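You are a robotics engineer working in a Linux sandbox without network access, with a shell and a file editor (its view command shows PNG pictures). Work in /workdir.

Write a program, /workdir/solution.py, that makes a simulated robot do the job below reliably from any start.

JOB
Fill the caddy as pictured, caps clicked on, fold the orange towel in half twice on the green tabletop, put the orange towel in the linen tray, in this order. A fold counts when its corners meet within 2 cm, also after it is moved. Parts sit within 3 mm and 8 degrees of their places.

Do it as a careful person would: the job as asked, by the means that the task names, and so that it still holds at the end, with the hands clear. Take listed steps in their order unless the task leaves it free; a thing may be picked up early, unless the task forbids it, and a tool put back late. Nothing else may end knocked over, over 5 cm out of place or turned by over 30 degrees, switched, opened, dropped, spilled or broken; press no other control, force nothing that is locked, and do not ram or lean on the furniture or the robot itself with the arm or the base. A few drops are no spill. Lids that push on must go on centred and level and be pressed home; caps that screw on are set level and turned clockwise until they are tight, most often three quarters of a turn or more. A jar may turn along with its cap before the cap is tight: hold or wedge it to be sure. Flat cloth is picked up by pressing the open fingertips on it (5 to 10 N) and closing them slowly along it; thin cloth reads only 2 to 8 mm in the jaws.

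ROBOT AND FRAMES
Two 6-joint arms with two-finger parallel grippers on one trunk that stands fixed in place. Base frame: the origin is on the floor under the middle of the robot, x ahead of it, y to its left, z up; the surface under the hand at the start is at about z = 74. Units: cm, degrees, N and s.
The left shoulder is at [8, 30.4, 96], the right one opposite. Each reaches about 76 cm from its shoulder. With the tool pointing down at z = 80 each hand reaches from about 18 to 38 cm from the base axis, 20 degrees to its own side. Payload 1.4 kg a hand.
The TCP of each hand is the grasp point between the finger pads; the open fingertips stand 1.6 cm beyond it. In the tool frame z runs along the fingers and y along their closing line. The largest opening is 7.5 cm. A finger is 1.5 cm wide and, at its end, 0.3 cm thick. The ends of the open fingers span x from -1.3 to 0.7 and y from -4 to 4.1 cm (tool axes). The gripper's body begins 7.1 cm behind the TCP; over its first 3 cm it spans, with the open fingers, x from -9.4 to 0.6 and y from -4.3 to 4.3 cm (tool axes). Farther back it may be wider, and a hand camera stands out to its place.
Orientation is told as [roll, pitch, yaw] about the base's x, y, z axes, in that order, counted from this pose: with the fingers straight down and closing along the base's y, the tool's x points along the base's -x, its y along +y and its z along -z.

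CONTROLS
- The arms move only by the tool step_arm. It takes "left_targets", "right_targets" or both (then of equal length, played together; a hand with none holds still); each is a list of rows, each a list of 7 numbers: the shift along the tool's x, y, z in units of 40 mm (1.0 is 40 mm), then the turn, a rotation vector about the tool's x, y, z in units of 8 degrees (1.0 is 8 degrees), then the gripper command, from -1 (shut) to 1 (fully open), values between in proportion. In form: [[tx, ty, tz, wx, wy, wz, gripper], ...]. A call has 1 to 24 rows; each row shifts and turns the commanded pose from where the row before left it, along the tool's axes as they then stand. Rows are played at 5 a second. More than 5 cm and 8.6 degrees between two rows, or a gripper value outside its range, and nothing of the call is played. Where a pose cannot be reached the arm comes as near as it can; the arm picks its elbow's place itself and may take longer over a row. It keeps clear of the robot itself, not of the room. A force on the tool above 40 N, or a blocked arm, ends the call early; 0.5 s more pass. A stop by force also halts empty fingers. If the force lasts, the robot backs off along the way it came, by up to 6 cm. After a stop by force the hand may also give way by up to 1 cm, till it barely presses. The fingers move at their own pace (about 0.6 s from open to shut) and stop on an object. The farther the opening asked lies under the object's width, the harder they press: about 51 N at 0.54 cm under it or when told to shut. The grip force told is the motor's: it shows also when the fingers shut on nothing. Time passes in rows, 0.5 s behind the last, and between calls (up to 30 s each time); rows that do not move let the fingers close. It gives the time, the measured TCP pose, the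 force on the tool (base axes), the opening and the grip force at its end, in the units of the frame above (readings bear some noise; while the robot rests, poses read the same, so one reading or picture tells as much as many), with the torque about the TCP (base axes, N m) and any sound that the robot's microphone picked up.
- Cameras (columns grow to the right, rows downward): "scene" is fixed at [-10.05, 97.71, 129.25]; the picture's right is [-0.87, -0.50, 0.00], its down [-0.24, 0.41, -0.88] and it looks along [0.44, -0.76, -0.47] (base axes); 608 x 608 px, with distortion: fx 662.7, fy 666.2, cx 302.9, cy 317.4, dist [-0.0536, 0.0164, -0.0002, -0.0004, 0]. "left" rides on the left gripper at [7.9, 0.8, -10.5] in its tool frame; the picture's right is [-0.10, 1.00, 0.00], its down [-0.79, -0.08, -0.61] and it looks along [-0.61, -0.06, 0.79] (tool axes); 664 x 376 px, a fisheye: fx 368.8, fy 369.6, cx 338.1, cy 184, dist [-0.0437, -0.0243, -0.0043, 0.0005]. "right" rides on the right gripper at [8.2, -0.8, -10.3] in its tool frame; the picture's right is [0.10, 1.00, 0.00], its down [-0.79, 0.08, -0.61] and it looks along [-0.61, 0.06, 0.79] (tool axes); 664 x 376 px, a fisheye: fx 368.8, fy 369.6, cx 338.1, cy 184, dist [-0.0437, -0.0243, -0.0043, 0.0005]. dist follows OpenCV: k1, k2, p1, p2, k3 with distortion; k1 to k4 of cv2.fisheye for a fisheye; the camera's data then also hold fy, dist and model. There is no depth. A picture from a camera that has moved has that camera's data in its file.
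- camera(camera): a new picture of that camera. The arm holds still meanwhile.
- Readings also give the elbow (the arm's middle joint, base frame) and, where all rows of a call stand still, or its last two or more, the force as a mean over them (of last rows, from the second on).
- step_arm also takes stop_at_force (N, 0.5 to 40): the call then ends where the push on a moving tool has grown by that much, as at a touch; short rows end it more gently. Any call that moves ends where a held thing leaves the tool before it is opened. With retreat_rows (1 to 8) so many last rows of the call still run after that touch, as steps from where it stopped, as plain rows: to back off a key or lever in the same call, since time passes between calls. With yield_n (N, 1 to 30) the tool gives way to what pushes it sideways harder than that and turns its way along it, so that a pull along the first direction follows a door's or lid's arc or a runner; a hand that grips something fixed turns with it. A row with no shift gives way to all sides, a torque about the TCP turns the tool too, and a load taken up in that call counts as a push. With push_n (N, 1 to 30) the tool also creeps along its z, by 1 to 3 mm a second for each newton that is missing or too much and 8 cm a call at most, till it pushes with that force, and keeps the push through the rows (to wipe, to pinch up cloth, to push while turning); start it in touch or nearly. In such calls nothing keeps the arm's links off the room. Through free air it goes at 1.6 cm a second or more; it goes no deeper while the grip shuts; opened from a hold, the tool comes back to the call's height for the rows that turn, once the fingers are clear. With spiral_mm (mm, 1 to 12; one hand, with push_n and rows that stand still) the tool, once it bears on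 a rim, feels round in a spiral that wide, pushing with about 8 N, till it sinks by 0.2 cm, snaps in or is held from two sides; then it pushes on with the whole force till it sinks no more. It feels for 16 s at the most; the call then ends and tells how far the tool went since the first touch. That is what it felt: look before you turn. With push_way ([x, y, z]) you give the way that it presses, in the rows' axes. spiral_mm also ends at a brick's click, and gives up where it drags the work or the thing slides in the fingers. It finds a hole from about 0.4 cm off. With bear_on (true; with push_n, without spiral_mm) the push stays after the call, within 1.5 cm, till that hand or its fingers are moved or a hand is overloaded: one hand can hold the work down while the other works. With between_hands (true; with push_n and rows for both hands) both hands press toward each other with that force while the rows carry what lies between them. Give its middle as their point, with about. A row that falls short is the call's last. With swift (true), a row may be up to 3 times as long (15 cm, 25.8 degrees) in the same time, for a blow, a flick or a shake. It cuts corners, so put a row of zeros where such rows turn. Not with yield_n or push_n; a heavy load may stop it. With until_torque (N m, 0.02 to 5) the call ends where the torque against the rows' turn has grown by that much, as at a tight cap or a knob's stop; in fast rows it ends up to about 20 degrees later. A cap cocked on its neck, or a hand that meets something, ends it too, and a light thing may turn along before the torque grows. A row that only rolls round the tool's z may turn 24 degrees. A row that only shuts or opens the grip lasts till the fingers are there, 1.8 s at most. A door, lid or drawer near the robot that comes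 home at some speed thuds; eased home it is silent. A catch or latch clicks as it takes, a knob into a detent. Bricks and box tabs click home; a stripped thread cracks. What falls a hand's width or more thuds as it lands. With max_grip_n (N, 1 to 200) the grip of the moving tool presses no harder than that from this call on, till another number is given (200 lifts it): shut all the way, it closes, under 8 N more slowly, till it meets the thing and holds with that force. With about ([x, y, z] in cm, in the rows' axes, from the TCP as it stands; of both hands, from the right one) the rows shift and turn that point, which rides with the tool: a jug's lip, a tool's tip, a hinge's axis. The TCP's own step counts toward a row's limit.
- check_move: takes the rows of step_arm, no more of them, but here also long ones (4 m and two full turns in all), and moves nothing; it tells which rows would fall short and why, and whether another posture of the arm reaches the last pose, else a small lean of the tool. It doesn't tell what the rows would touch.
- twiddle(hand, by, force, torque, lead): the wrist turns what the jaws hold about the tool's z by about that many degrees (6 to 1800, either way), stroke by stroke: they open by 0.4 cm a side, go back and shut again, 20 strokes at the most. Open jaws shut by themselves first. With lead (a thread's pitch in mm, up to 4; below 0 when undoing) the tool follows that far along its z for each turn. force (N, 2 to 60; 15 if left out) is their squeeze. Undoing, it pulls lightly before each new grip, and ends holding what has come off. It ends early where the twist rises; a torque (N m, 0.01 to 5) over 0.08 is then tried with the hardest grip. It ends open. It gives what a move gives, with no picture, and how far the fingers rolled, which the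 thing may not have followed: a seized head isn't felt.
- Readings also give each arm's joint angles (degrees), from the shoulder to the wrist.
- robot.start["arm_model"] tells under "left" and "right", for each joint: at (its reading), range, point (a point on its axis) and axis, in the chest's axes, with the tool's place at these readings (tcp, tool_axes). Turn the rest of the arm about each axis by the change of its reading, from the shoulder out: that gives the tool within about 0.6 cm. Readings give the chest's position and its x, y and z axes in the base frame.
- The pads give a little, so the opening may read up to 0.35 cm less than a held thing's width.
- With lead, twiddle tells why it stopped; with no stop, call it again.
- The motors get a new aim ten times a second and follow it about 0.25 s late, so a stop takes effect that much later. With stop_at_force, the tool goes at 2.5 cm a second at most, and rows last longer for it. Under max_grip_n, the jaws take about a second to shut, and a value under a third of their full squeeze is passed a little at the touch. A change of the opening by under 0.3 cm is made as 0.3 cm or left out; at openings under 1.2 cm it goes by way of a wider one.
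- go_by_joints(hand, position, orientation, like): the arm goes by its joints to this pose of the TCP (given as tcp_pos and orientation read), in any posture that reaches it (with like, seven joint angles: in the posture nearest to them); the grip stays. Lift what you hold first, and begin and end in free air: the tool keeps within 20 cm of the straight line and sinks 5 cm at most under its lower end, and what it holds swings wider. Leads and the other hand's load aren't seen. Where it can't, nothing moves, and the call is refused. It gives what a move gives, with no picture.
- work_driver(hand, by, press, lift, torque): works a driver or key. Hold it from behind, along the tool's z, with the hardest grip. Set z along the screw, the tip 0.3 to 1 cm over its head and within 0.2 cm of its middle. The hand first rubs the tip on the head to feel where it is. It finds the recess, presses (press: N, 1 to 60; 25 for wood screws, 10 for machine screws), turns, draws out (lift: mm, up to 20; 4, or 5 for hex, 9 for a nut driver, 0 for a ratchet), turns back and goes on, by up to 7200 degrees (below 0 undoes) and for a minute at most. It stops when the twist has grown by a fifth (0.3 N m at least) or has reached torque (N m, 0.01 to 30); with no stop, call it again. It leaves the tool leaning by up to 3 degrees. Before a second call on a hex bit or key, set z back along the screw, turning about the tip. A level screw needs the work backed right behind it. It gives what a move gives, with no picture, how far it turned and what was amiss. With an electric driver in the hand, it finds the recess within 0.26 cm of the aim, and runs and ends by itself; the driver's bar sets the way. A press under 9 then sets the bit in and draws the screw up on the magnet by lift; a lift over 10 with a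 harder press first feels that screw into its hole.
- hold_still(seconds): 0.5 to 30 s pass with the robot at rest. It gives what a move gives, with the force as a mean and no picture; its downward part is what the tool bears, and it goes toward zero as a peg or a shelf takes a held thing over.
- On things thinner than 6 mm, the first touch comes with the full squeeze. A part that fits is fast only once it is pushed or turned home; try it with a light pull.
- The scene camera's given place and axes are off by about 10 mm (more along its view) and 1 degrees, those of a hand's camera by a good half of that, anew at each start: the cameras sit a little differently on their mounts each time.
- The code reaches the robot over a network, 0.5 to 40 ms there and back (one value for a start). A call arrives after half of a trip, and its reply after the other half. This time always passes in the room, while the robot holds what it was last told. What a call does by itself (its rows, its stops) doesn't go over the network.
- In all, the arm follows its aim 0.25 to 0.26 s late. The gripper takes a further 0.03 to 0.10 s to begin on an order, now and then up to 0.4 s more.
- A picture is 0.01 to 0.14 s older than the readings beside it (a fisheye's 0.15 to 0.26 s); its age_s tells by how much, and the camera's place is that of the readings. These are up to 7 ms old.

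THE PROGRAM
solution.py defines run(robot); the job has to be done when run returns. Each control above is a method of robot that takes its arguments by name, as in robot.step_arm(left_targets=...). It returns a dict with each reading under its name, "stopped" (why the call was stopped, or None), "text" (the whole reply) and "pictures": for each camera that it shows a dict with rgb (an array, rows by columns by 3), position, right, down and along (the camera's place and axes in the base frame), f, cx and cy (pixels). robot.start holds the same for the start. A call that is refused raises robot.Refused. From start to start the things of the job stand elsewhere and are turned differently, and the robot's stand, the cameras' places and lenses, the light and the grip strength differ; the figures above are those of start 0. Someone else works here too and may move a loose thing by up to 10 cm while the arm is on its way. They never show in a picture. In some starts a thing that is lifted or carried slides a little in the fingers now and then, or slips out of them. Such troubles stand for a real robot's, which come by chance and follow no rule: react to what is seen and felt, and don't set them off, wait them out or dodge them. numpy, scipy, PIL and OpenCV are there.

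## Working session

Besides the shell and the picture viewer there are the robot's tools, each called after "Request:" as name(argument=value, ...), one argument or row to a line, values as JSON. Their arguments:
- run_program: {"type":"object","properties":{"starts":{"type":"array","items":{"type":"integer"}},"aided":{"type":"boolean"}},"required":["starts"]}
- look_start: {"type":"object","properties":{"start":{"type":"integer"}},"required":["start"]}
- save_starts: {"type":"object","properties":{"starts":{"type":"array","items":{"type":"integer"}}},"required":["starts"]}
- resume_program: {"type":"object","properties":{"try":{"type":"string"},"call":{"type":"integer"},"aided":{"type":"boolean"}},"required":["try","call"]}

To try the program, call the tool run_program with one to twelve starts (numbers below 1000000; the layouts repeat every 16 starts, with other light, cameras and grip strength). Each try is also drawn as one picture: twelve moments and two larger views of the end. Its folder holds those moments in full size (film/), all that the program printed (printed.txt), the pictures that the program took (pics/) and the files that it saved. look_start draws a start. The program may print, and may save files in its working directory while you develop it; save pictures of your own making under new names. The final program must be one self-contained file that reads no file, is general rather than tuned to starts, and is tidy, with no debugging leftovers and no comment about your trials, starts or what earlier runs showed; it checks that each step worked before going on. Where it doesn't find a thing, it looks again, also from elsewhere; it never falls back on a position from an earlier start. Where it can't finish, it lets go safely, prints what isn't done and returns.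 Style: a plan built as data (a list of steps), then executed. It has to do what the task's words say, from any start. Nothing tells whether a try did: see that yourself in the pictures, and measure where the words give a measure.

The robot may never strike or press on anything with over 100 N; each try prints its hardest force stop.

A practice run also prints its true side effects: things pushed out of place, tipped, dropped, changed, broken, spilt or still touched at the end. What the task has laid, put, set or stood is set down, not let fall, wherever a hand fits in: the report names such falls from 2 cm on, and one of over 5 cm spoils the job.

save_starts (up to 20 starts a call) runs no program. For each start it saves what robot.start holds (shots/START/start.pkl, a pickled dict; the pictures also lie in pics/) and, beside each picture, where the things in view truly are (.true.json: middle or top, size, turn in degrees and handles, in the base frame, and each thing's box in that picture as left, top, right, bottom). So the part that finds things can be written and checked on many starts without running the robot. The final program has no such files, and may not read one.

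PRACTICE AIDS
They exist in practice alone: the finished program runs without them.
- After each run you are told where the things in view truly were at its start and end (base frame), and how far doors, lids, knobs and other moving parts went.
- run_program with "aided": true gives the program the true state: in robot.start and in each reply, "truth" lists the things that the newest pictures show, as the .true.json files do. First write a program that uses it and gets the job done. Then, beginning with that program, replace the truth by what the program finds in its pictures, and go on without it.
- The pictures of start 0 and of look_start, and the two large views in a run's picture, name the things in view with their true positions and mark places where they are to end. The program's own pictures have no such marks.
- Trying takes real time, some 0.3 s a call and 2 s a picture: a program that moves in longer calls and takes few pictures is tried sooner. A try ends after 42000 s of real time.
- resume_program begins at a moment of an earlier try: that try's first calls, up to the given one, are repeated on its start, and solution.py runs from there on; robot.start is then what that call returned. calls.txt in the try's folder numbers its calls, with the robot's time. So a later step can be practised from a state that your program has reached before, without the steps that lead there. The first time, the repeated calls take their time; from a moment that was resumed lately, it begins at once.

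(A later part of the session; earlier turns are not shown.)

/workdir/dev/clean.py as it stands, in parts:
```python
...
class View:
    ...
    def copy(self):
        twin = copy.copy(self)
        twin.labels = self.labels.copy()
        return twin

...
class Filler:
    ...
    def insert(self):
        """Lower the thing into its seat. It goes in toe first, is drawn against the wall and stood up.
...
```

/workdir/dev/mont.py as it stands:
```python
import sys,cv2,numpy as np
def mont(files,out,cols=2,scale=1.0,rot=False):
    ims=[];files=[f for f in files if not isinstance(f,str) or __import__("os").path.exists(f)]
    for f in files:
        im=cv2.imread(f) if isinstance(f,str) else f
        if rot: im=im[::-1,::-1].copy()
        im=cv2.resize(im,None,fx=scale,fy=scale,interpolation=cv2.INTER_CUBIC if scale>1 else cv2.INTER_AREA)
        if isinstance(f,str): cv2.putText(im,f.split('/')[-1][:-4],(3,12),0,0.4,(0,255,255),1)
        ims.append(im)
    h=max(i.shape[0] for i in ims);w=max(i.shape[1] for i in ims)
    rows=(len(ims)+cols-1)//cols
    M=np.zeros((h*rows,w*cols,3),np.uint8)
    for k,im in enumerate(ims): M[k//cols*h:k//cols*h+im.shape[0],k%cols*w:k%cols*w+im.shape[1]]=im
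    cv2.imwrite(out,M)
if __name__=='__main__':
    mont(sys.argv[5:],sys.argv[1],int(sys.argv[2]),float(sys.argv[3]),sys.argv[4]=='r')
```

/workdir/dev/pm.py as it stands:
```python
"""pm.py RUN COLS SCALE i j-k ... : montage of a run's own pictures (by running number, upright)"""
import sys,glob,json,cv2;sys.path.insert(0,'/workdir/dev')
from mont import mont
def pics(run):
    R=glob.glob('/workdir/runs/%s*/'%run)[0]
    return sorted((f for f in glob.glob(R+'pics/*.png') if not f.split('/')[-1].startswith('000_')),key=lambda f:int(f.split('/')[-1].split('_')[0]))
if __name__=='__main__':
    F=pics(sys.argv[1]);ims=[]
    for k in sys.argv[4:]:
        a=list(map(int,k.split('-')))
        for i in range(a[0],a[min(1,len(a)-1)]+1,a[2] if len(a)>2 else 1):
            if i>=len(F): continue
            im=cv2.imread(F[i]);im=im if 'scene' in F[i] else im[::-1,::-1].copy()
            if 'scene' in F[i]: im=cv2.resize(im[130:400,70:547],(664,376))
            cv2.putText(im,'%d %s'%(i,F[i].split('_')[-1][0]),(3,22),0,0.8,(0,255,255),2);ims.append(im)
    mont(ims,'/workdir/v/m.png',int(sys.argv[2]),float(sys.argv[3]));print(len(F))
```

View /workdir/v/m.png

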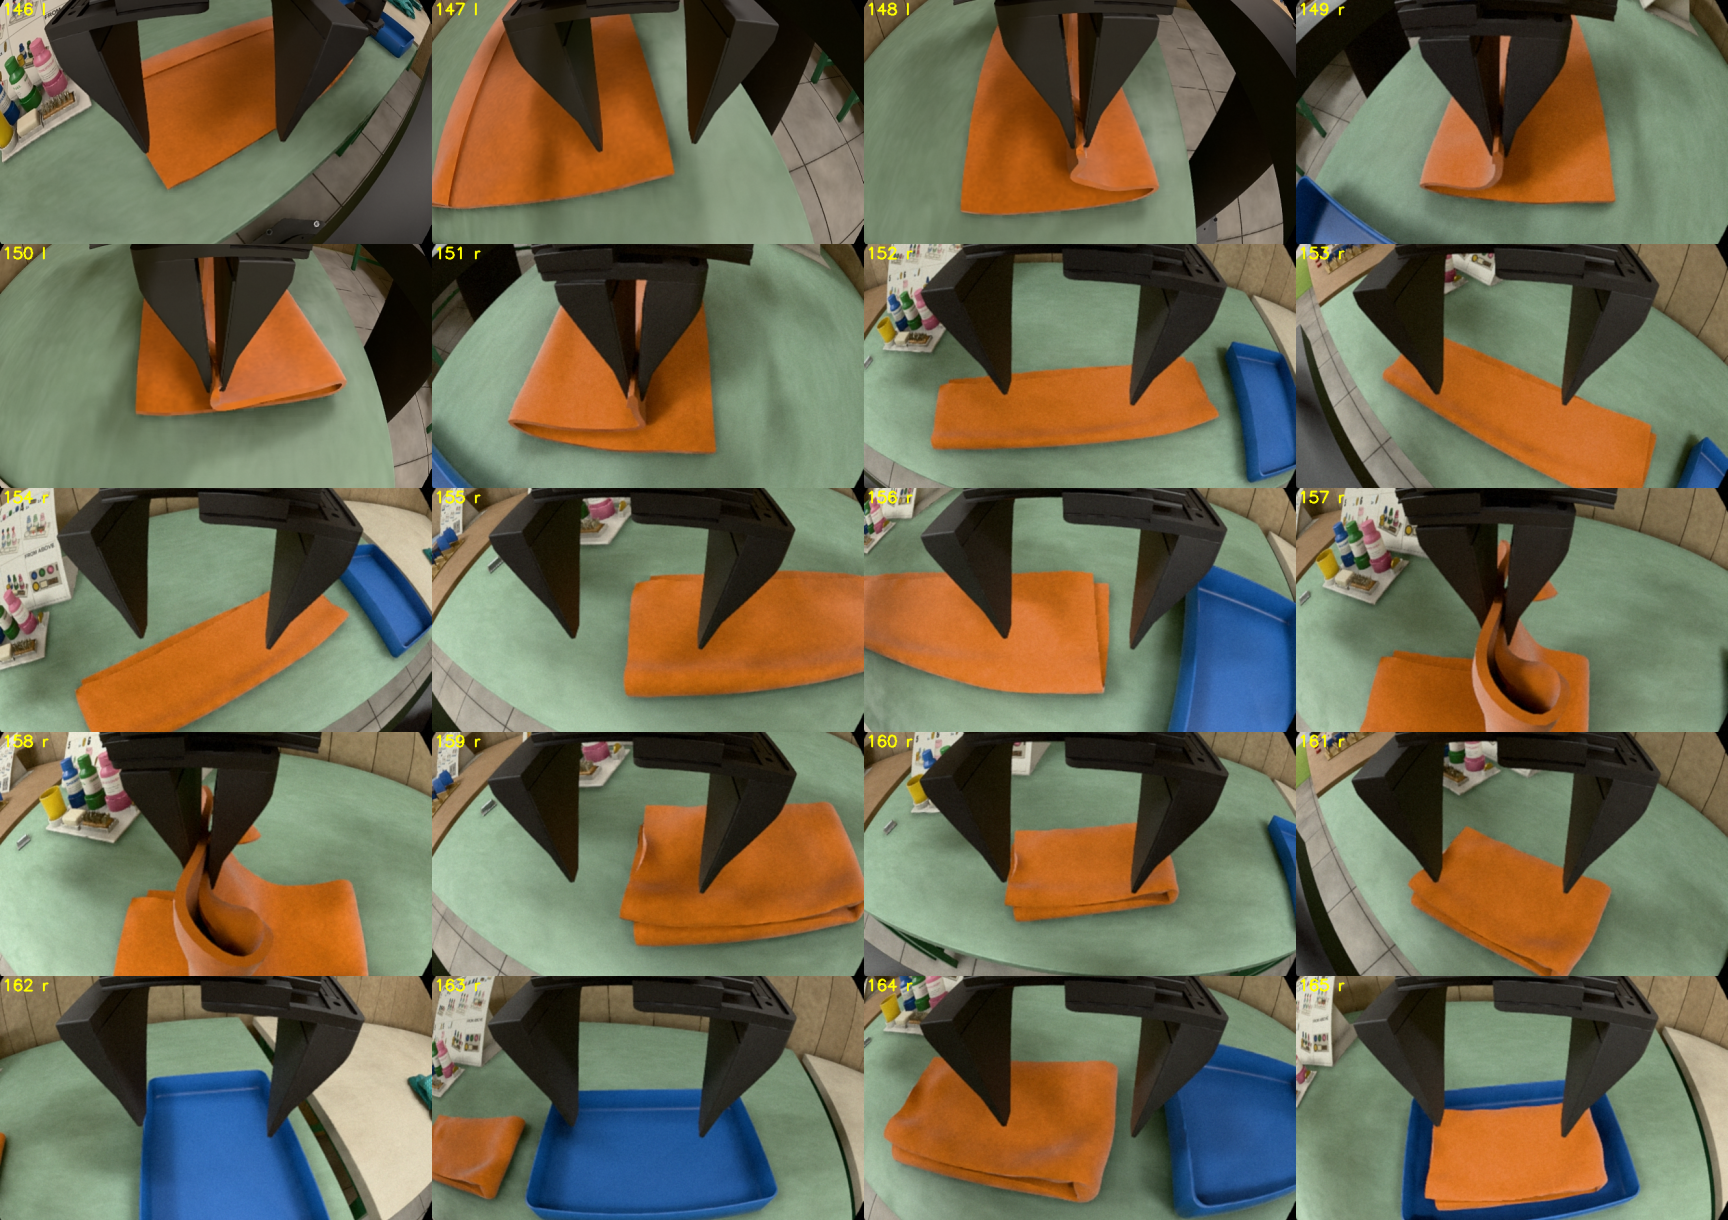

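```bash
cd /workdir
cat dev/f1.py; python3 dev/f1.py 2>&1 | tail -50
```

```text
import glob,re,sys,numpy as np
def parse(l):
    m=re.search(r'((?:-?[\d.]+ ){3}\| (?:-?[\d.]+ ){3}\| (?:-?[\d.]+ ){3}\| (?:-?[\d.]+ ){3})sides.* L (.*) R (.*)',l)
    if not m: return None
    C=np.array([[float(x) for x in p.split()] for p in m.group(1).split('|')])
    return C,np.array(m.group(2).split(),float),np.array(m.group(3).split(),float)
for f in sorted(glob.glob('runs/0[6-9]*/log.txt')+glob.glob('runs/[1-9]*/log.txt')):
    L=open(f).read().splitlines();there=None;pin={}
    for l in L:
        m=re.search(r'pinched (left|right) .*\] (-?\d+) (-?\d+) ([\d.]+)',l)
        if m: pin[m.group(1)]=float(m.group(4))
        if re.search(r'\] there ',l): there=parse(l)
        if re.search(r's\d+ folded',l) and there is not None and parse(l):
            C,_,_=parse(l);T,HL,HR=there;out=[]
            for H in (HL,HR):
                i=np.argsort(np.linalg.norm(T-H[:3],axis=1));top,bot=sorted(i[:2],key=lambda k:-T[k,2]);out.append((top,bot,H))
            al=C[out[0][1]]-C[out[1][1]];al[2]=0;al/=np.linalg.norm(al);o=np.cross(al,[0,0,1])
            s=f.split('/')[1]
            for (top,bot,H),n in zip(out,('left','right')):
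                s+=' | w %.2f/%.2f held(out %.1f al %.1f z %.1f) short %.1f -> out %.1f al %.1f z %.1f flap %.1f'%(pin.get(n,0),H[3],(T[top]-H[:3])@o,(T[top]-H[:3])@al,T[top,2]-H[2],(T[bot]-T[top])@o,(C[top]-C[bot])@o,(C[top]-C[bot])@al,C[top,2]-74,(C[top]-T[top])@o)
            print(s,'idx',out[0][0],out[1][0]);there=None
067_start36 | w 0.00/0.41 held(out -0.3 al 0.6 z 2.1) short 3.5 -> out 0.5 al -0.5 z 0.7 flap 3.9 | w 0.00/0.41 held(out 3.3 al -1.2 z 0.1) short -3.2 -> out -0.2 al -1.1 z 1.6 flap 0.1 idx 3 1
068_start36 | w 0.00/0.41 held(out -0.2 al 0.5 z 2.0) short 3.3 -> out 0.5 al 0.9 z 0.6 flap 3.8 | w 0.00/0.41 held(out 0.2 al -0.7 z 0.0) short 3.1 -> out 0.7 al 0.8 z 1.8 flap 4.0 idx 3 2
069_start36 | w 0.00/0.41 held(out -0.2 al 0.6 z 2.1) short 2.9 -> out 0.8 al 0.7 z 0.6 flap 3.7 | w 0.00/0.41 held(out 0.1 al -0.6 z 0.0) short 2.9 -> out 1.0 al 0.8 z 1.9 flap 4.1 idx 3 2
073_start50 | w 0.42/0.42 held(out 0.3 al 0.9 z 0.0) short 3.6 -> out 0.4 al -0.3 z 1.7 flap 4.0 | w 0.46/0.42 held(out -0.7 al -0.9 z 0.5) short 3.8 -> out -0.8 al -0.2 z 1.3 flap 2.9 idx 3 2
074_start50 | w 0.42/0.42 held(out 0.4 al 1.0 z -0.1) short 3.6 -> out 0.4 al -0.6 z 1.8 flap 4.2 | w 0.00/0.42 held(out -0.7 al -1.0 z 0.5) short 3.8 -> out -1.0 al -0.4 z 1.2 flap 2.6 idx 3 2
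078_start50 | w 0.42/0.42 held(out 0.4 al 1.0 z 0.0) short 3.6 -> out 0.2 al 0.4 z 1.5 flap 3.8 | w 0.00/0.42 held(out -0.8 al -1.0 z 0.5) short 3.7 -> out -0.6 al 0.4 z 1.3 flap 3.0 idx 3 2
081_start64 | w 0.42/0.40 held(out 1.7 al 2.0 z 0.0) short 3.9 -> out -0.1 al 0.5 z 1.3 flap 3.9 | w 0.40/0.40 held(out 2.1 al -0.8 z -0.5) short 4.2 -> out 0.3 al 0.3 z 1.6 flap 4.2 idx 0 1
081_start70 | w 0.39/0.39 held(out 0.4 al 1.7 z -0.3) short 3.7 -> out 0.1 al 0.7 z 1.4 flap 3.9 | w 0.42/0.42 held(out 0.7 al -0.2 z 0.1) short 3.8 -> out 0.3 al 0.3 z 1.6 flap 4.1 idx 0 1
085_start50 | w 0.42/0.42 held(out 0.3 al 1.0 z 0.0) short 3.9 -> out -0.2 al 1.1 z 1.4 flap 3.8 | w 0.00/0.42 held(out -0.7 al -1.0 z 0.5) short 3.8 -> out -0.7 al 1.0 z 1.2 flap 3.2 idx 3 2
086_start65 | w 0.42/0.41 held(out 0.2 al 0.6 z 0.1) short 4.0 -> out 0.2 al 0.7 z 1.4 flap 4.1 | w 0.41/0.41 held(out -0.9 al -1.3 z -0.2) short 3.7 -> out 0.3 al 0.7 z 1.5 flap 3.9 idx 3 2
086_start67 | w 0.30/0.30 held(out -0.4 al 1.0 z 0.4) short 4.0 -> out -1.3 al 0.6 z 1.2 flap 2.5 | w 0.37/0.33 held(out 0.3 al 0.0 z 0.5) short 3.9 -> out -1.5 al 1.1 z 1.7 flap 2.4 idx 0 1
087_start68 | w 0.40/0.40 held(out -0.1 al 1.5 z -0.1) short 3.8 -> out -0.1 al 1.6 z 1.7 flap 3.8 | w 0.40/0.40 held(out 0.1 al 0.1 z 1.6) short 4.0 -> out 0.4 al 1.4 z 1.5 flap 4.4 idx 0 1
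087_start74 | w 0.42/0.40 held(out 0.7 al -0.1 z 1.0) short 3.7 -> out -3.8 al 0.6 z 4.6 flap -0.1 | w 0.81/0.45 held(out 0.4 al -1.1 z -0.1) short 4.4 -> out -3.5 al 2.0 z 1.5 flap 1.0 idx 3 2
088_start72 | w 0.45/0.42 held(out 0.3 al 0.7 z 0.1) short 4.3 -> out -0.0 al 1.3 z 1.0 flap 4.4 | w 0.42/0.40 held(out -1.2 al -1.8 z -0.1) short 3.9 -> out 0.5 al 1.0 z 1.5 flap 4.4 idx 3 2
088_start72 | w 0.40/0.40 held(out 0.2 al 0.3 z 0.9) short 4.0 -> out -1.3 al 0.9 z 1.9 flap 2.6 | w 0.42/0.42 held(out -1.1 al -1.6 z -0.3) short 4.1 -> out -1.9 al 1.8 z 0.9 flap 2.2 idx 1 0
088_start72 | w 0.42/0.42 held(out 0.3 al 0.6 z -0.1) short 3.9 -> out -1.7 al 1.0 z 2.4 flap 2.4 | w 0.47/0.47 held(out -1.0 al -1.7 z 1.0) short 3.6 -> out -1.1 al 1.5 z 1.0 flap 2.2 idx 1 0
088_start72 | w 0.42/0.40 held(out 0.3 al 0.3 z 0.0) short 4.0 -> out -1.0 al 0.9 z 2.4 flap 3.1 | w 0.42/0.40 held(out -1.2 al -0.9 z 0.4) short 3.9 -> out -1.7 al 1.2 z 0.9 flap 2.1 idx 1 0
088_start75 | w 0.41/0.39 held(out 1.0 al 1.0 z 0.0) short 4.3 -> out -0.4 al 1.3 z 1.2 flap 3.9 | w 0.42/0.42 held(out 0.7 al -1.2 z 0.2) short 3.7 -> out 0.4 al 1.1 z 1.3 flap 4.1 idx 0 1
089_start73 | w 0.42/0.42 held(out -1.7 al 1.8 z 0.1) short 4.0 -> out -0.2 al 1.0 z 1.3 flap 3.9 | w 0.44/0.42 held(out 0.7 al -0.7 z 0.2) short 3.8 -> out 0.5 al 1.2 z 2.0 flap 4.3 idx 0 1
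089_start76 | w 0.37/0.36 held(out -1.0 al 1.4 z 2.0) short 3.5 -> out 0.2 al 0.5 z 0.8 flap 3.5 | w 0.44/0.42 held(out -0.6 al -0.6 z 0.3) short 3.8 -> out 0.4 al 1.6 z 1.4 flap 4.1 idx 0 1
089_start78 | w 0.35/0.25 held(out -0.6 al -0.9 z 2.2) short 3.6 -> out -6.4 al 0.7 z 3.3 flap -2.8 | w 0.42/0.42 held(out -0.5 al -0.9 z 0.0) short 3.9 -> out -5.8 al 1.2 z 1.5 flap -1.9 idx 3 2
089_start78 | w 0.42/0.42 held(out -0.7 al 1.4 z -0.1) short 3.3 -> out 0.1 al 0.7 z 1.8 flap 3.6 | w 0.42/0.42 held(out -0.5 al -0.6 z 1.3) short 3.2 -> out 0.2 al 1.1 z 1.4 flap 3.4 idx 0 1
089_start79 | w 0.40/0.36 held(out 0.5 al 0.1 z 1.1) short 3.6 -> out -0.5 al 1.3 z 1.5 flap 3.1 | w 0.32/0.32 held(out -0.5 al 0.6 z 0.6) short 2.8 -> out -0.6 al 1.2 z 1.0 flap 2.1 idx 3 2
089_start79 | w 0.44/0.40 held(out 0.4 al 1.7 z 0.0) short 3.8 -> out -0.2 al 1.2 z 1.6 flap 3.9 | w 0.36/0.36 held(out -0.6 al -0.1 z 0.0) short 3.0 -> out 1.2 al 1.3 z 1.2 flap 4.2 idx 3 2
```

```bash
cd /workdir && for r in 087_start68 088_start72 088_start75 089_start73 089_start76 089_start78 089_start79; do echo $r; grep -E "breadth|folded|pinched|STEP fold|##" runs/$r/log.txt | grep -B2 -A7 "STEP fold the towel once" | cut -c1-170; done 2>&1 | head -150
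```

```text
087_start68
  [145 c562] pinched right [ 32.44 -32.88] 93 0 0.4
  [147 c572] pinched left [34.01 11.9 ] -99 0 0.4
  [147 c572] STEP fold the towel once
  [151 c589] s22 folded 45.0 12.0 75.7 | 45.3 -36.9 75.5 | 44.9 -38.3 74.3 | 45.1 10.4 75.1 sides 48.9 1.9 48.7 1.7 open 0.53 L 43.9 11.1 78.8 6.05 R 44.1 -36.6 79.1 5.98
  [151 c589] STEP fold the towel again
  [154 c600] pinched right [ 38.31 -33.32] -1 0 0.86
  [160 c632] pinched right [38.26 -8.72] 0 0 1.19
  [169 c673] ## left: []
088_start72
  [121 c399] pinched left [32.4  15.41] -89 0 0.45
  [123 c409] pinched right [ 35.59 -30.24] 97 0 0.42
  [123 c409] STEP fold the towel once
  [127 c426] s9 folded 41.7 19.4 74.3 | 45.4 -29.4 74.3 | 45.8 -28.4 75.5 | 41.6 20.7 75.0 sides 48.9 1.6 49.3 1.5 open 0.52 L 40.0 21.5 78.9 6.0 R 45.8 -27.4 78.9 5.97
  [127 c426] STEP fold the towel again
  [129 c435] breadth 14.71 step 0.0
  [130 c437] breadth 15.47 step 0.0
  [130 c437] pinched right [ 39.5  -24.16] 7 0 0.65
  [131 c445] breadth 14.71 step 0.0
  [132 c447] breadth 14.71 step 8.3
--
  [212 c910] pinched left [32.25 16.57] -94 0 0.4
  [214 c920] pinched right [ 32.57 -28.28] 89 0 0.42
  [214 c920] STEP fold the towel once
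  [218 c936] s44 folded 43.7 -28.3 74.9 | 42.4 20.2 75.9 | 43.7 19.4 74.3 | 45.7 -30.0 74.3 sides 48.5 2.2 49.4 2.7 open 0.53 L 42.2 20.5 79.0 5.95 R 45.8 -26.8 78.9 5.97
  [218 c936] STEP fold the towel again
  [220 c945] breadth 14.24 step 0.0
  [220 c945] ## fold the towel again: the towel's edges do not meet
  [225 c959] pinched left [32.46 18.09] -85 0 0.45
  [228 c974] pinched right [36.73 12.05] 1 -5 0.4
  [231 c997] pinched right [ 45.71 -27.19] 70 0 0.42
--
  [257 c1169] pinched left [33.91 16.34] -92 0 0.42
  [259 c1179] pinched right [ 34.73 -28.22] 95 0 0.47
  [259 c1179] STEP fold the towel once
  [263 c1195] s64 folded 42.6 -28.4 75.0 | 41.0 20.1 76.4 | 42.7 19.1 74.3 | 43.7 -29.9 75.1 sides 48.5 2.9 49.0 1.9 open 0.52 L 40.9 20.1 78.9 6.03 R 44.6 -26.5 79.0 5.9
  [263 c1195] STEP fold the towel again
  [265 c1204] breadth 14.36 step 0.0
  [266 c1206] breadth 14.33 step 1.6
  [266 c1206] ## fold the towel again: the towel's edges do not meet
  [271 c1220] pinched left [38.86 17.6 ] -86 0 0.62
  [274 c1235] pinched right [36.27 10.08] 2 -5 0.42
--
  [315 c1447] pinched left [36.1  13.93] -86 0 0.42
  [317 c1457] pinched right [ 40.34 -31.31] 96 0 0.42
  [317 c1457] STEP fold the towel once
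  [321 c1474] s80 folded 45.4 -27.4 74.9 | 42.3 21.5 76.4 | 43.4 20.7 74.3 | 47.2 -28.5 74.3 sides 49.0 2.5 49.3 2.2 open 0.52 L 41.4 22.6 79.1 5.95 R 47.5 -26.4 78.5 6.0
  [321 c1474] STEP fold the towel again
  [323 c1483] breadth 14.71 step 0.0
  [324 c1485] breadth 14.35 step 0.0
  [324 c1485] pinched right [ 41.02 -23.22] 6 0 0.65
  [325 c1493] breadth 14.71 step 0.0
  [326 c1495] breadth 14.71 step 9.7
088_start75
  [164 c502] pinched left [41.25 20.66] -100 0 0.41
  [166 c512] pinched right [ 33.78 -23.96] 87 0 0.42
  [166 c512] STEP fold the towel once
  [170 c529] s7 folded 47.0 15.4 75.2 | 46.5 -34.0 75.3 | 46.1 -35.1 74.3 | 47.4 14.1 74.4 sides 49.4 1.5 49.2 1.6 open 0.52 L 44.5 15.4 78.7 6.03 R 44.5 -33.1 78.8 5.99
  [170 c529] STEP fold the towel again
  [172 c538] breadth 15.05 step 0.0
  [173 c540] breadth 15.35 step 0.0
  [173 c540] pinched right [ 38.75 -29.63] 0 0 0.78
  [174 c548] breadth 15.05 step 0.0
  [175 c550] breadth 15.05 step 7.4
089_start73
  [158 c495] pinched left [38.01 16.8 ] -98 0 0.42
  [160 c505] pinched right [ 34.77 -28.71] 92 0 0.44
  [160 c505] STEP fold the towel once
  [164 c522] s7 folded 44.6 19.0 75.3 | 47.0 -30.2 76.0 | 46.5 -31.4 74.4 | 44.8 18.0 74.4 sides 49.3 2.1 49.4 1.4 open 0.52 L 44.7 18.9 78.8 5.96 R 45.1 -30.5 78.9 6.03
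  [164 c522] STEP fold the towel again
  [166 c532] breadth 14.86 step 0.0
  [167 c534] breadth 15.21 step 0.0
  [167 c534] pinched right [ 39.55 -26.77] 1 0 0.68
  [168 c542] breadth 14.86 step 0.0
  [169 c544] breadth 14.86 step 3.3
089_start76
  [135 c460] pinched left [36.92  6.14] -100 0 0.37
  [137 c470] pinched right [ 33.89 -38.26] 87 0 0.44
  [137 c470] STEP fold the towel once
  [141 c487] s11 folded 47.4 6.7 74.8 | 43.2 -41.4 75.4 | 42.7 -43.0 74.3 | 47.2 6.2 74.3 sides 48.3 2.0 49.4 0.7 open 0.51 L 47.6 7.1 78.5 6.0 R 42.4 -41.2 79.1 6.02
  [141 c487] STEP fold the towel again
  [143 c497] breadth 14.47 step 0.0
  [144 c499] breadth 15.25 step 0.0
  [144 c499] pinched right [ 37.01 -37.38] -4 0 0.92
  [145 c507] breadth 14.47 step 0.0
  [146 c509] breadth 14.47 step 3.2
089_start78
  [164 c591] pinched right [ 33.12 -27.66] 92 0 0.42
  [166 c601] pinched left [34.24 17.49] -97 0 0.35
  [166 c601] STEP fold the towel once
  [170 c618] s18 folded 43.4 14.2 74.5 | 42.2 -34.8 74.3 | 36.4 -33.5 75.5 | 37.0 15.1 77.3 sides 49.0 6.1 48.6 7.0 open 0.51 L 42.8 15.6 78.8 6.0 R 41.7 -34.1 78.9 6.05
  [170 c618] STEP fold the towel again
  [174 c632] breadth 14.17 step 3.0
  [174 c632] ## fold the towel again: the towel's edges do not meet
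  [179 c648] pinched left [40.01 11.91] -12 -5 0.35
  [182 c663] pinched right [27.15 -1.13] 4 0 0.4
  [187 c690] pinched right [ 51.59 -29.51] 17 -5 0.35
--
  [195 c752] pinched right [ 34.58 -27.48] 98 0 0.42
  [197 c762] pinched left [33.63 17.01] -92 0 0.42
  [197 c762] STEP fold the towel once
  [201 c779] s29 folded 43.6 14.9 75.8 | 42.6 -33.8 75.4 | 42.4 -34.9 74.3 | 43.5 14.2 75.0 sides 48.7 1.6 49.1 1.1 open 0.51 L 43.3 14.9 79.0 6.05 R 42.8 -33.1 78.7 5.97
  [201 c779] STEP fold the towel again
  [203 c789] breadth 15.27 step 0.0
  [204 c791] breadth 15.1 step 0.0
  [204 c791] pinched right [ 36.25 -29.36] -2 0 0.82
  [205 c799] breadth 15.27 step 0.0
  [206 c801] breadth 15.27 step 0.0
089_start79
  [135 c474] pinched right [ 34.67 -33.17] 93 0 0.32
  [137 c484] pinched left [34.06 11.72] -93 0 0.4
  [137 c484] STEP fold the towel once
  [141 c501] s14 folded 44.1 15.1 74.3 | 44.6 -33.8 75.2 | 44.0 -32.6 75.0 | 43.6 16.4 75.5 sides 48.9 1.4 49.0 1.8 open 0.51 L 42.3 16.1 79.0 5.96 R 45.2 -33.1 79.1 5.96
  [141 c501] STEP fold the towel again
  [143 c511] breadth 14.97 step 0.0
  [144 c513] breadth 14.3 step 1.2
  [144 c513] ## fold the towel again: the towel's edges do not meet
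  [149 c529] pinched left [40.09 13.72] -81 0 0.4
  [152 c544] pinched right [33.81 11.88] -10 -5 0.44
--
  [193 c782] pinched left [34.5  12.84] -95 0 0.44
  [195 c792] pinched right [ 34.66 -32.91] 93 0 0.36
  [195 c792] STEP fold the towel once
  [199 c809] s33 folded 44.4 13.9 74.4 | 42.4 -35.1 75.0 | 43.7 -33.9 75.2 | 44.2 15.1 75.6 sides 49.0 1.8 49.0 1.7 open 0.52 L 42.6 14.7 79.1 5.96 R 43.1 -34.4 78.9 6.0
  [199 c809] STEP fold the towel again
  [201 c819] breadth 15.0 step 0.0
  [202 c821] breadth 14.73 step 0.0
  [202 c821] pinched right [ 37.81 -30.66] -2 0 0.64
  [203 c829] breadth 15.0 step 0.0
  [204 c831] breadth 15.0 step 3.3
```

```bash
cd /workdir && cat > dev/m1.py <<'P'
"""fold-1 pictures: the pinches before, and the hands just before letting go"""
import glob,re,sys,cv2,numpy as np
sys.path.insert(0,'dev');from mont import mont
ims=[]
for a in sys.argv[1:]:
    run,n=a.split(':');R=glob.glob('runs/%s*/'%run)[0];n=int(n)
    for i in (n-6,n-4,n-1,n):
        im=cv2.imread(R+'r%03d.png'%i)[::-1,::-1][90:376,120:560].copy();cv2.putText(im,'%s %d'%(run,i),(3,16),0,0.5,(0,255,255),1);ims.append(im)
mont(ims,'v/m.png',4,1.05)
P
python3 dev/m1.py 088_start72:127 088_start72:218 088_start72:263 088_start72:321 089_start78:170
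```

```text
(no output)
```

View /workdir/v/m.png

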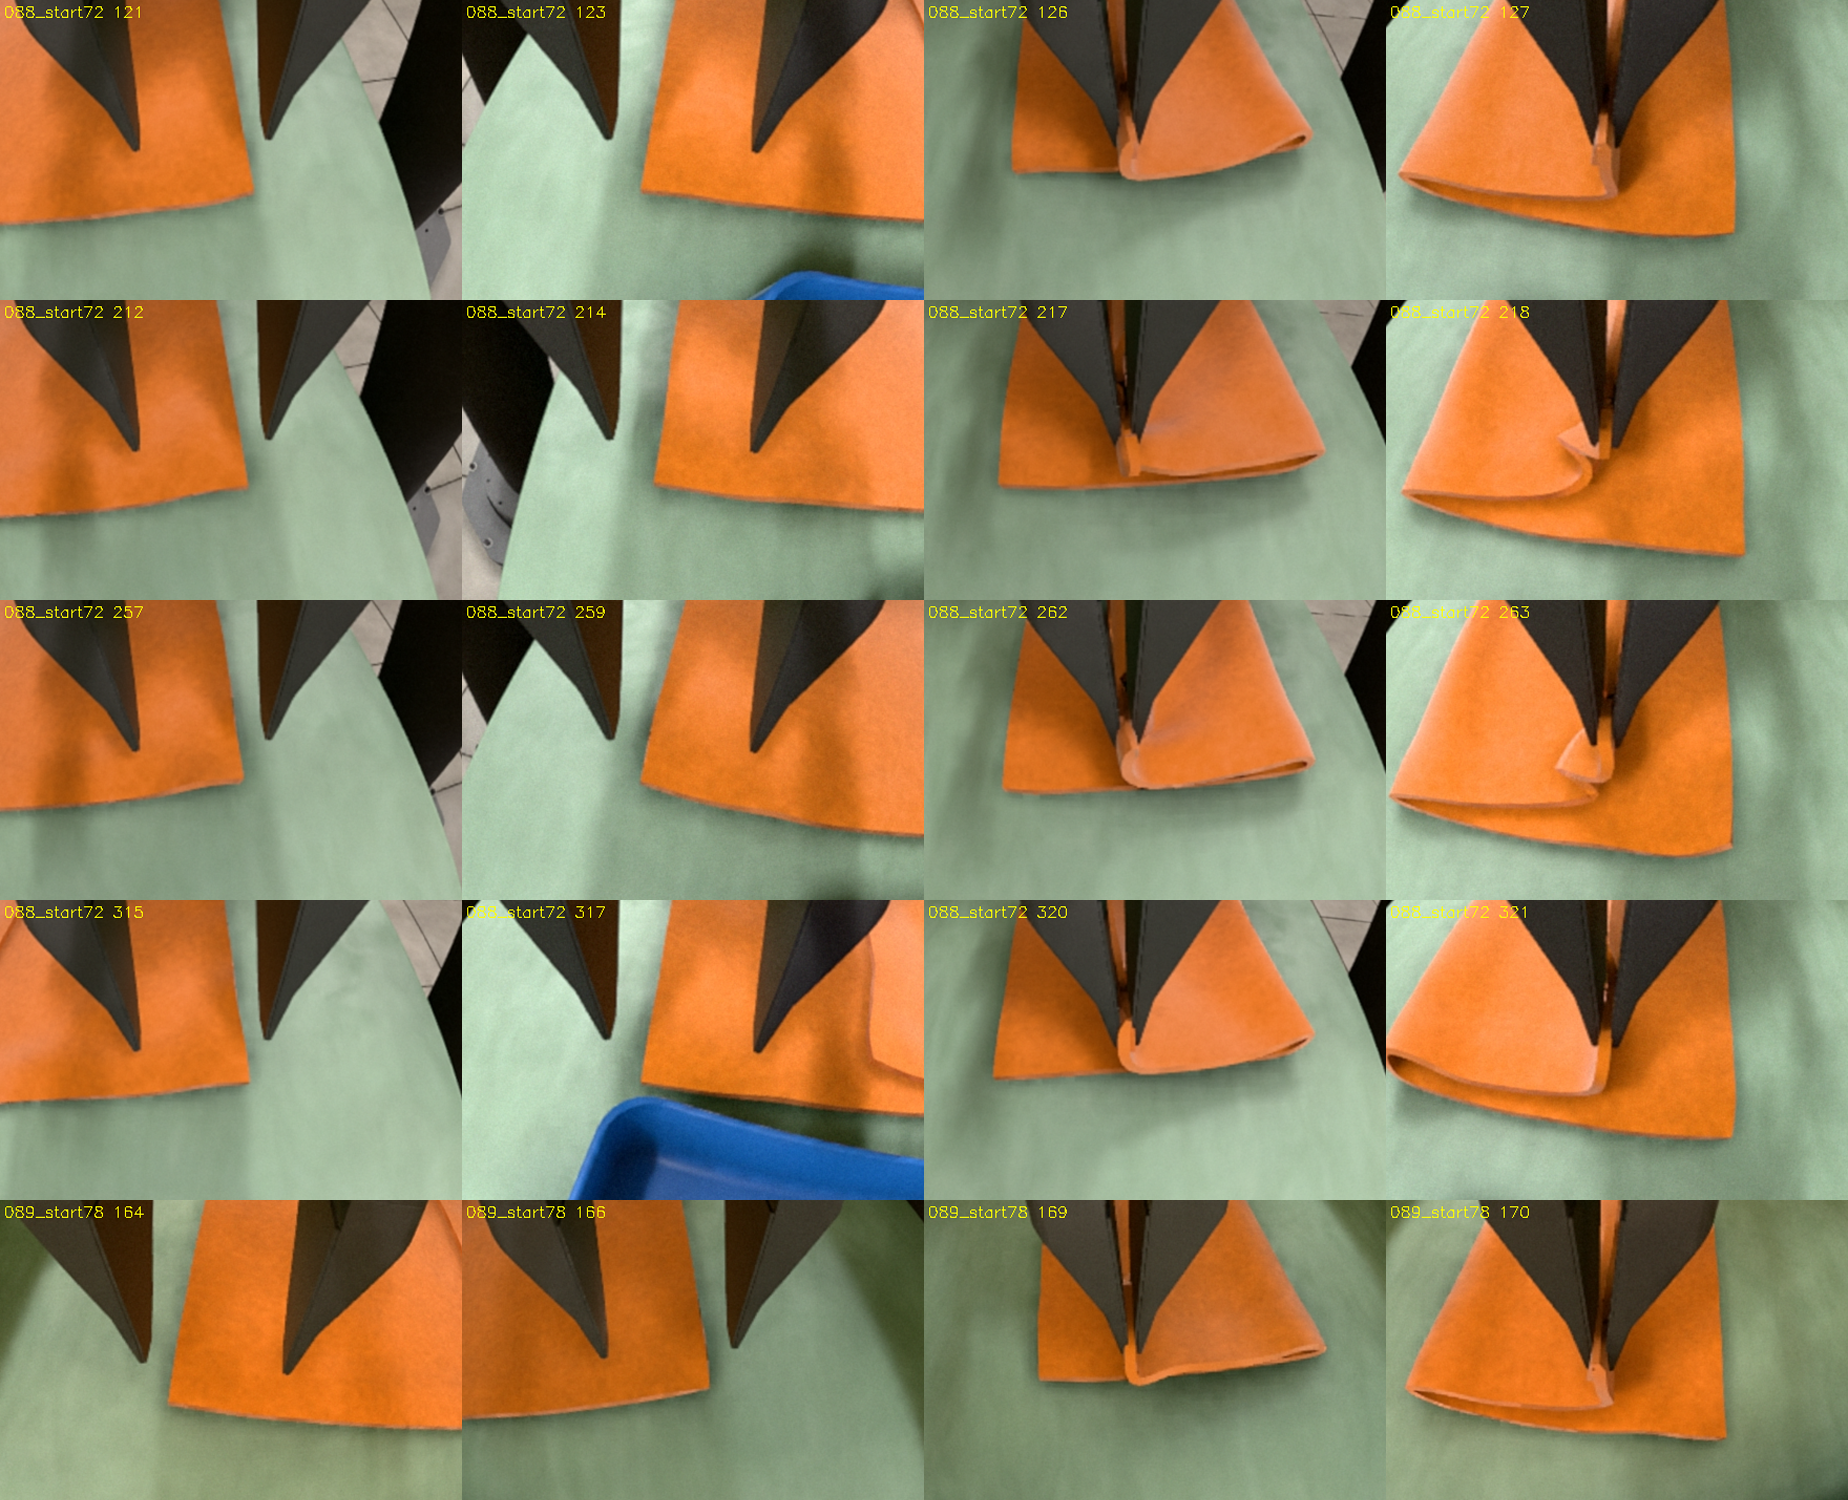

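```bash
cd /workdir && cat > dev/m2.py <<'P'
"""crops: RUN:n (logging run) or RUN@n (clean run)"""
import glob,re,sys,cv2,numpy as np
sys.path.insert(0,'dev');from mont import mont;from pm import pics
ims=[];x0,x1,y0,y1=map(int,sys.argv[3].split(','))
for a in sys.argv[4:]:
    run,ns=re.split('[:@]',a)
    for n in map(int,ns.split(',')):
        f=pics(run)[n] if '@' in a else glob.glob('runs/%s*/'%run)[0]+'r%03d.png'%n
        im=cv2.imread(f)[::-1,::-1][y0:y1,x0:x1].copy();cv2.putText(im,'%s %d'%(run,n),(3,12),0,0.4,(0,255,255),1);ims.append(im)
mont(ims,'v/m.png',int(sys.argv[1]),float(sys.argv[2]))
P
python3 dev/m2.py 4 2 230,460,100,350 088_start72:129,130,220,265,266,323,324 089_start79:143,144 090_start69@155,156,159
```

```text
(no output)
```

View /workdir/v/m.png

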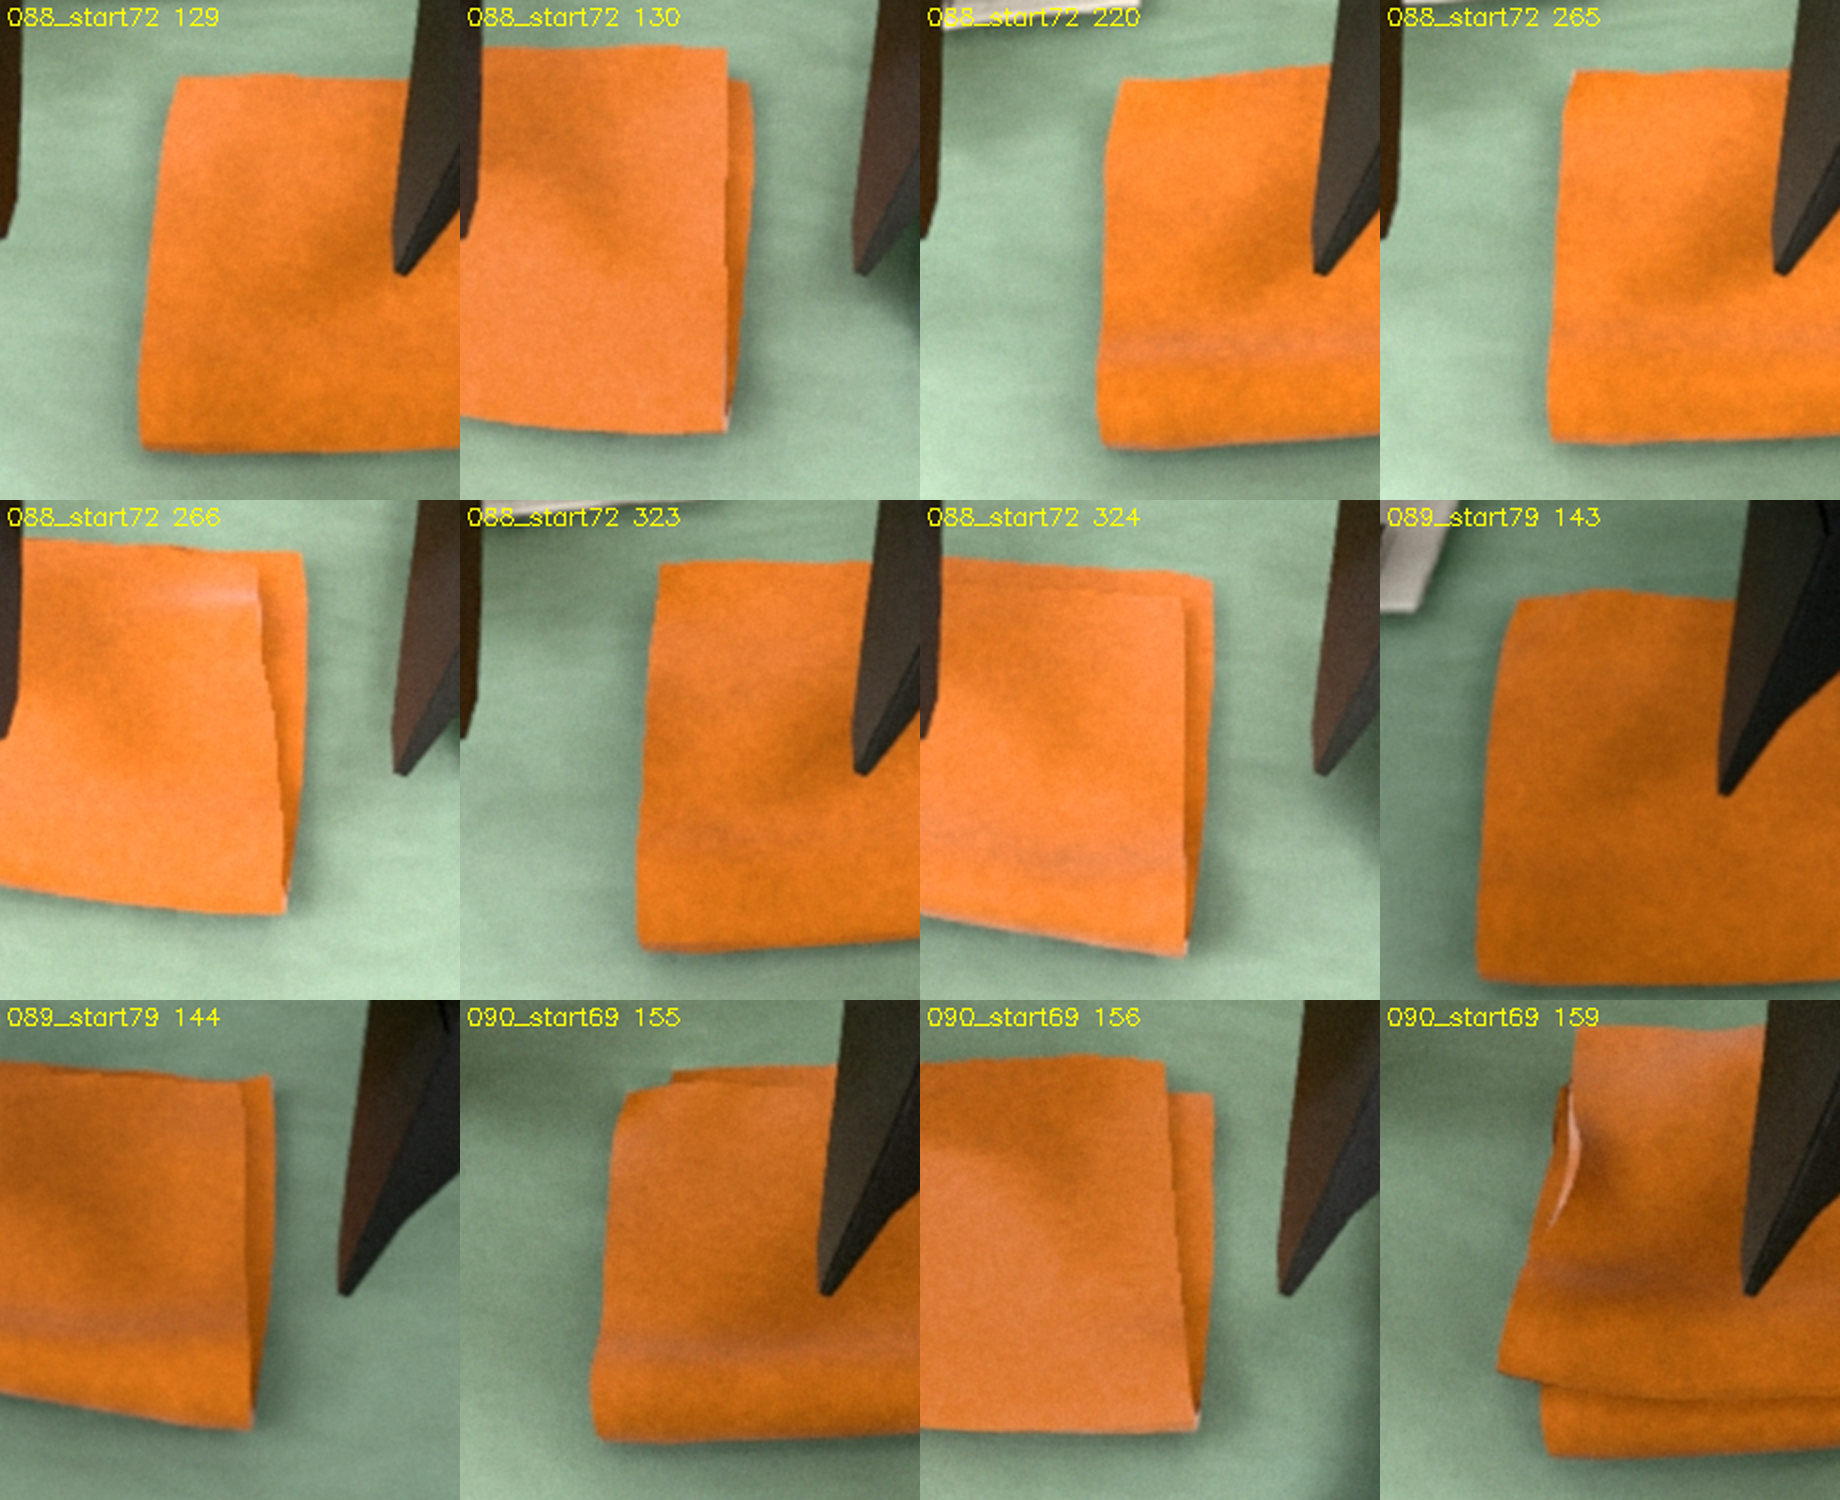

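```bash
cd /workdir && python3 dev/pm.py 090_start69 2 1.3 157 158 159 164
```

```text
174
```

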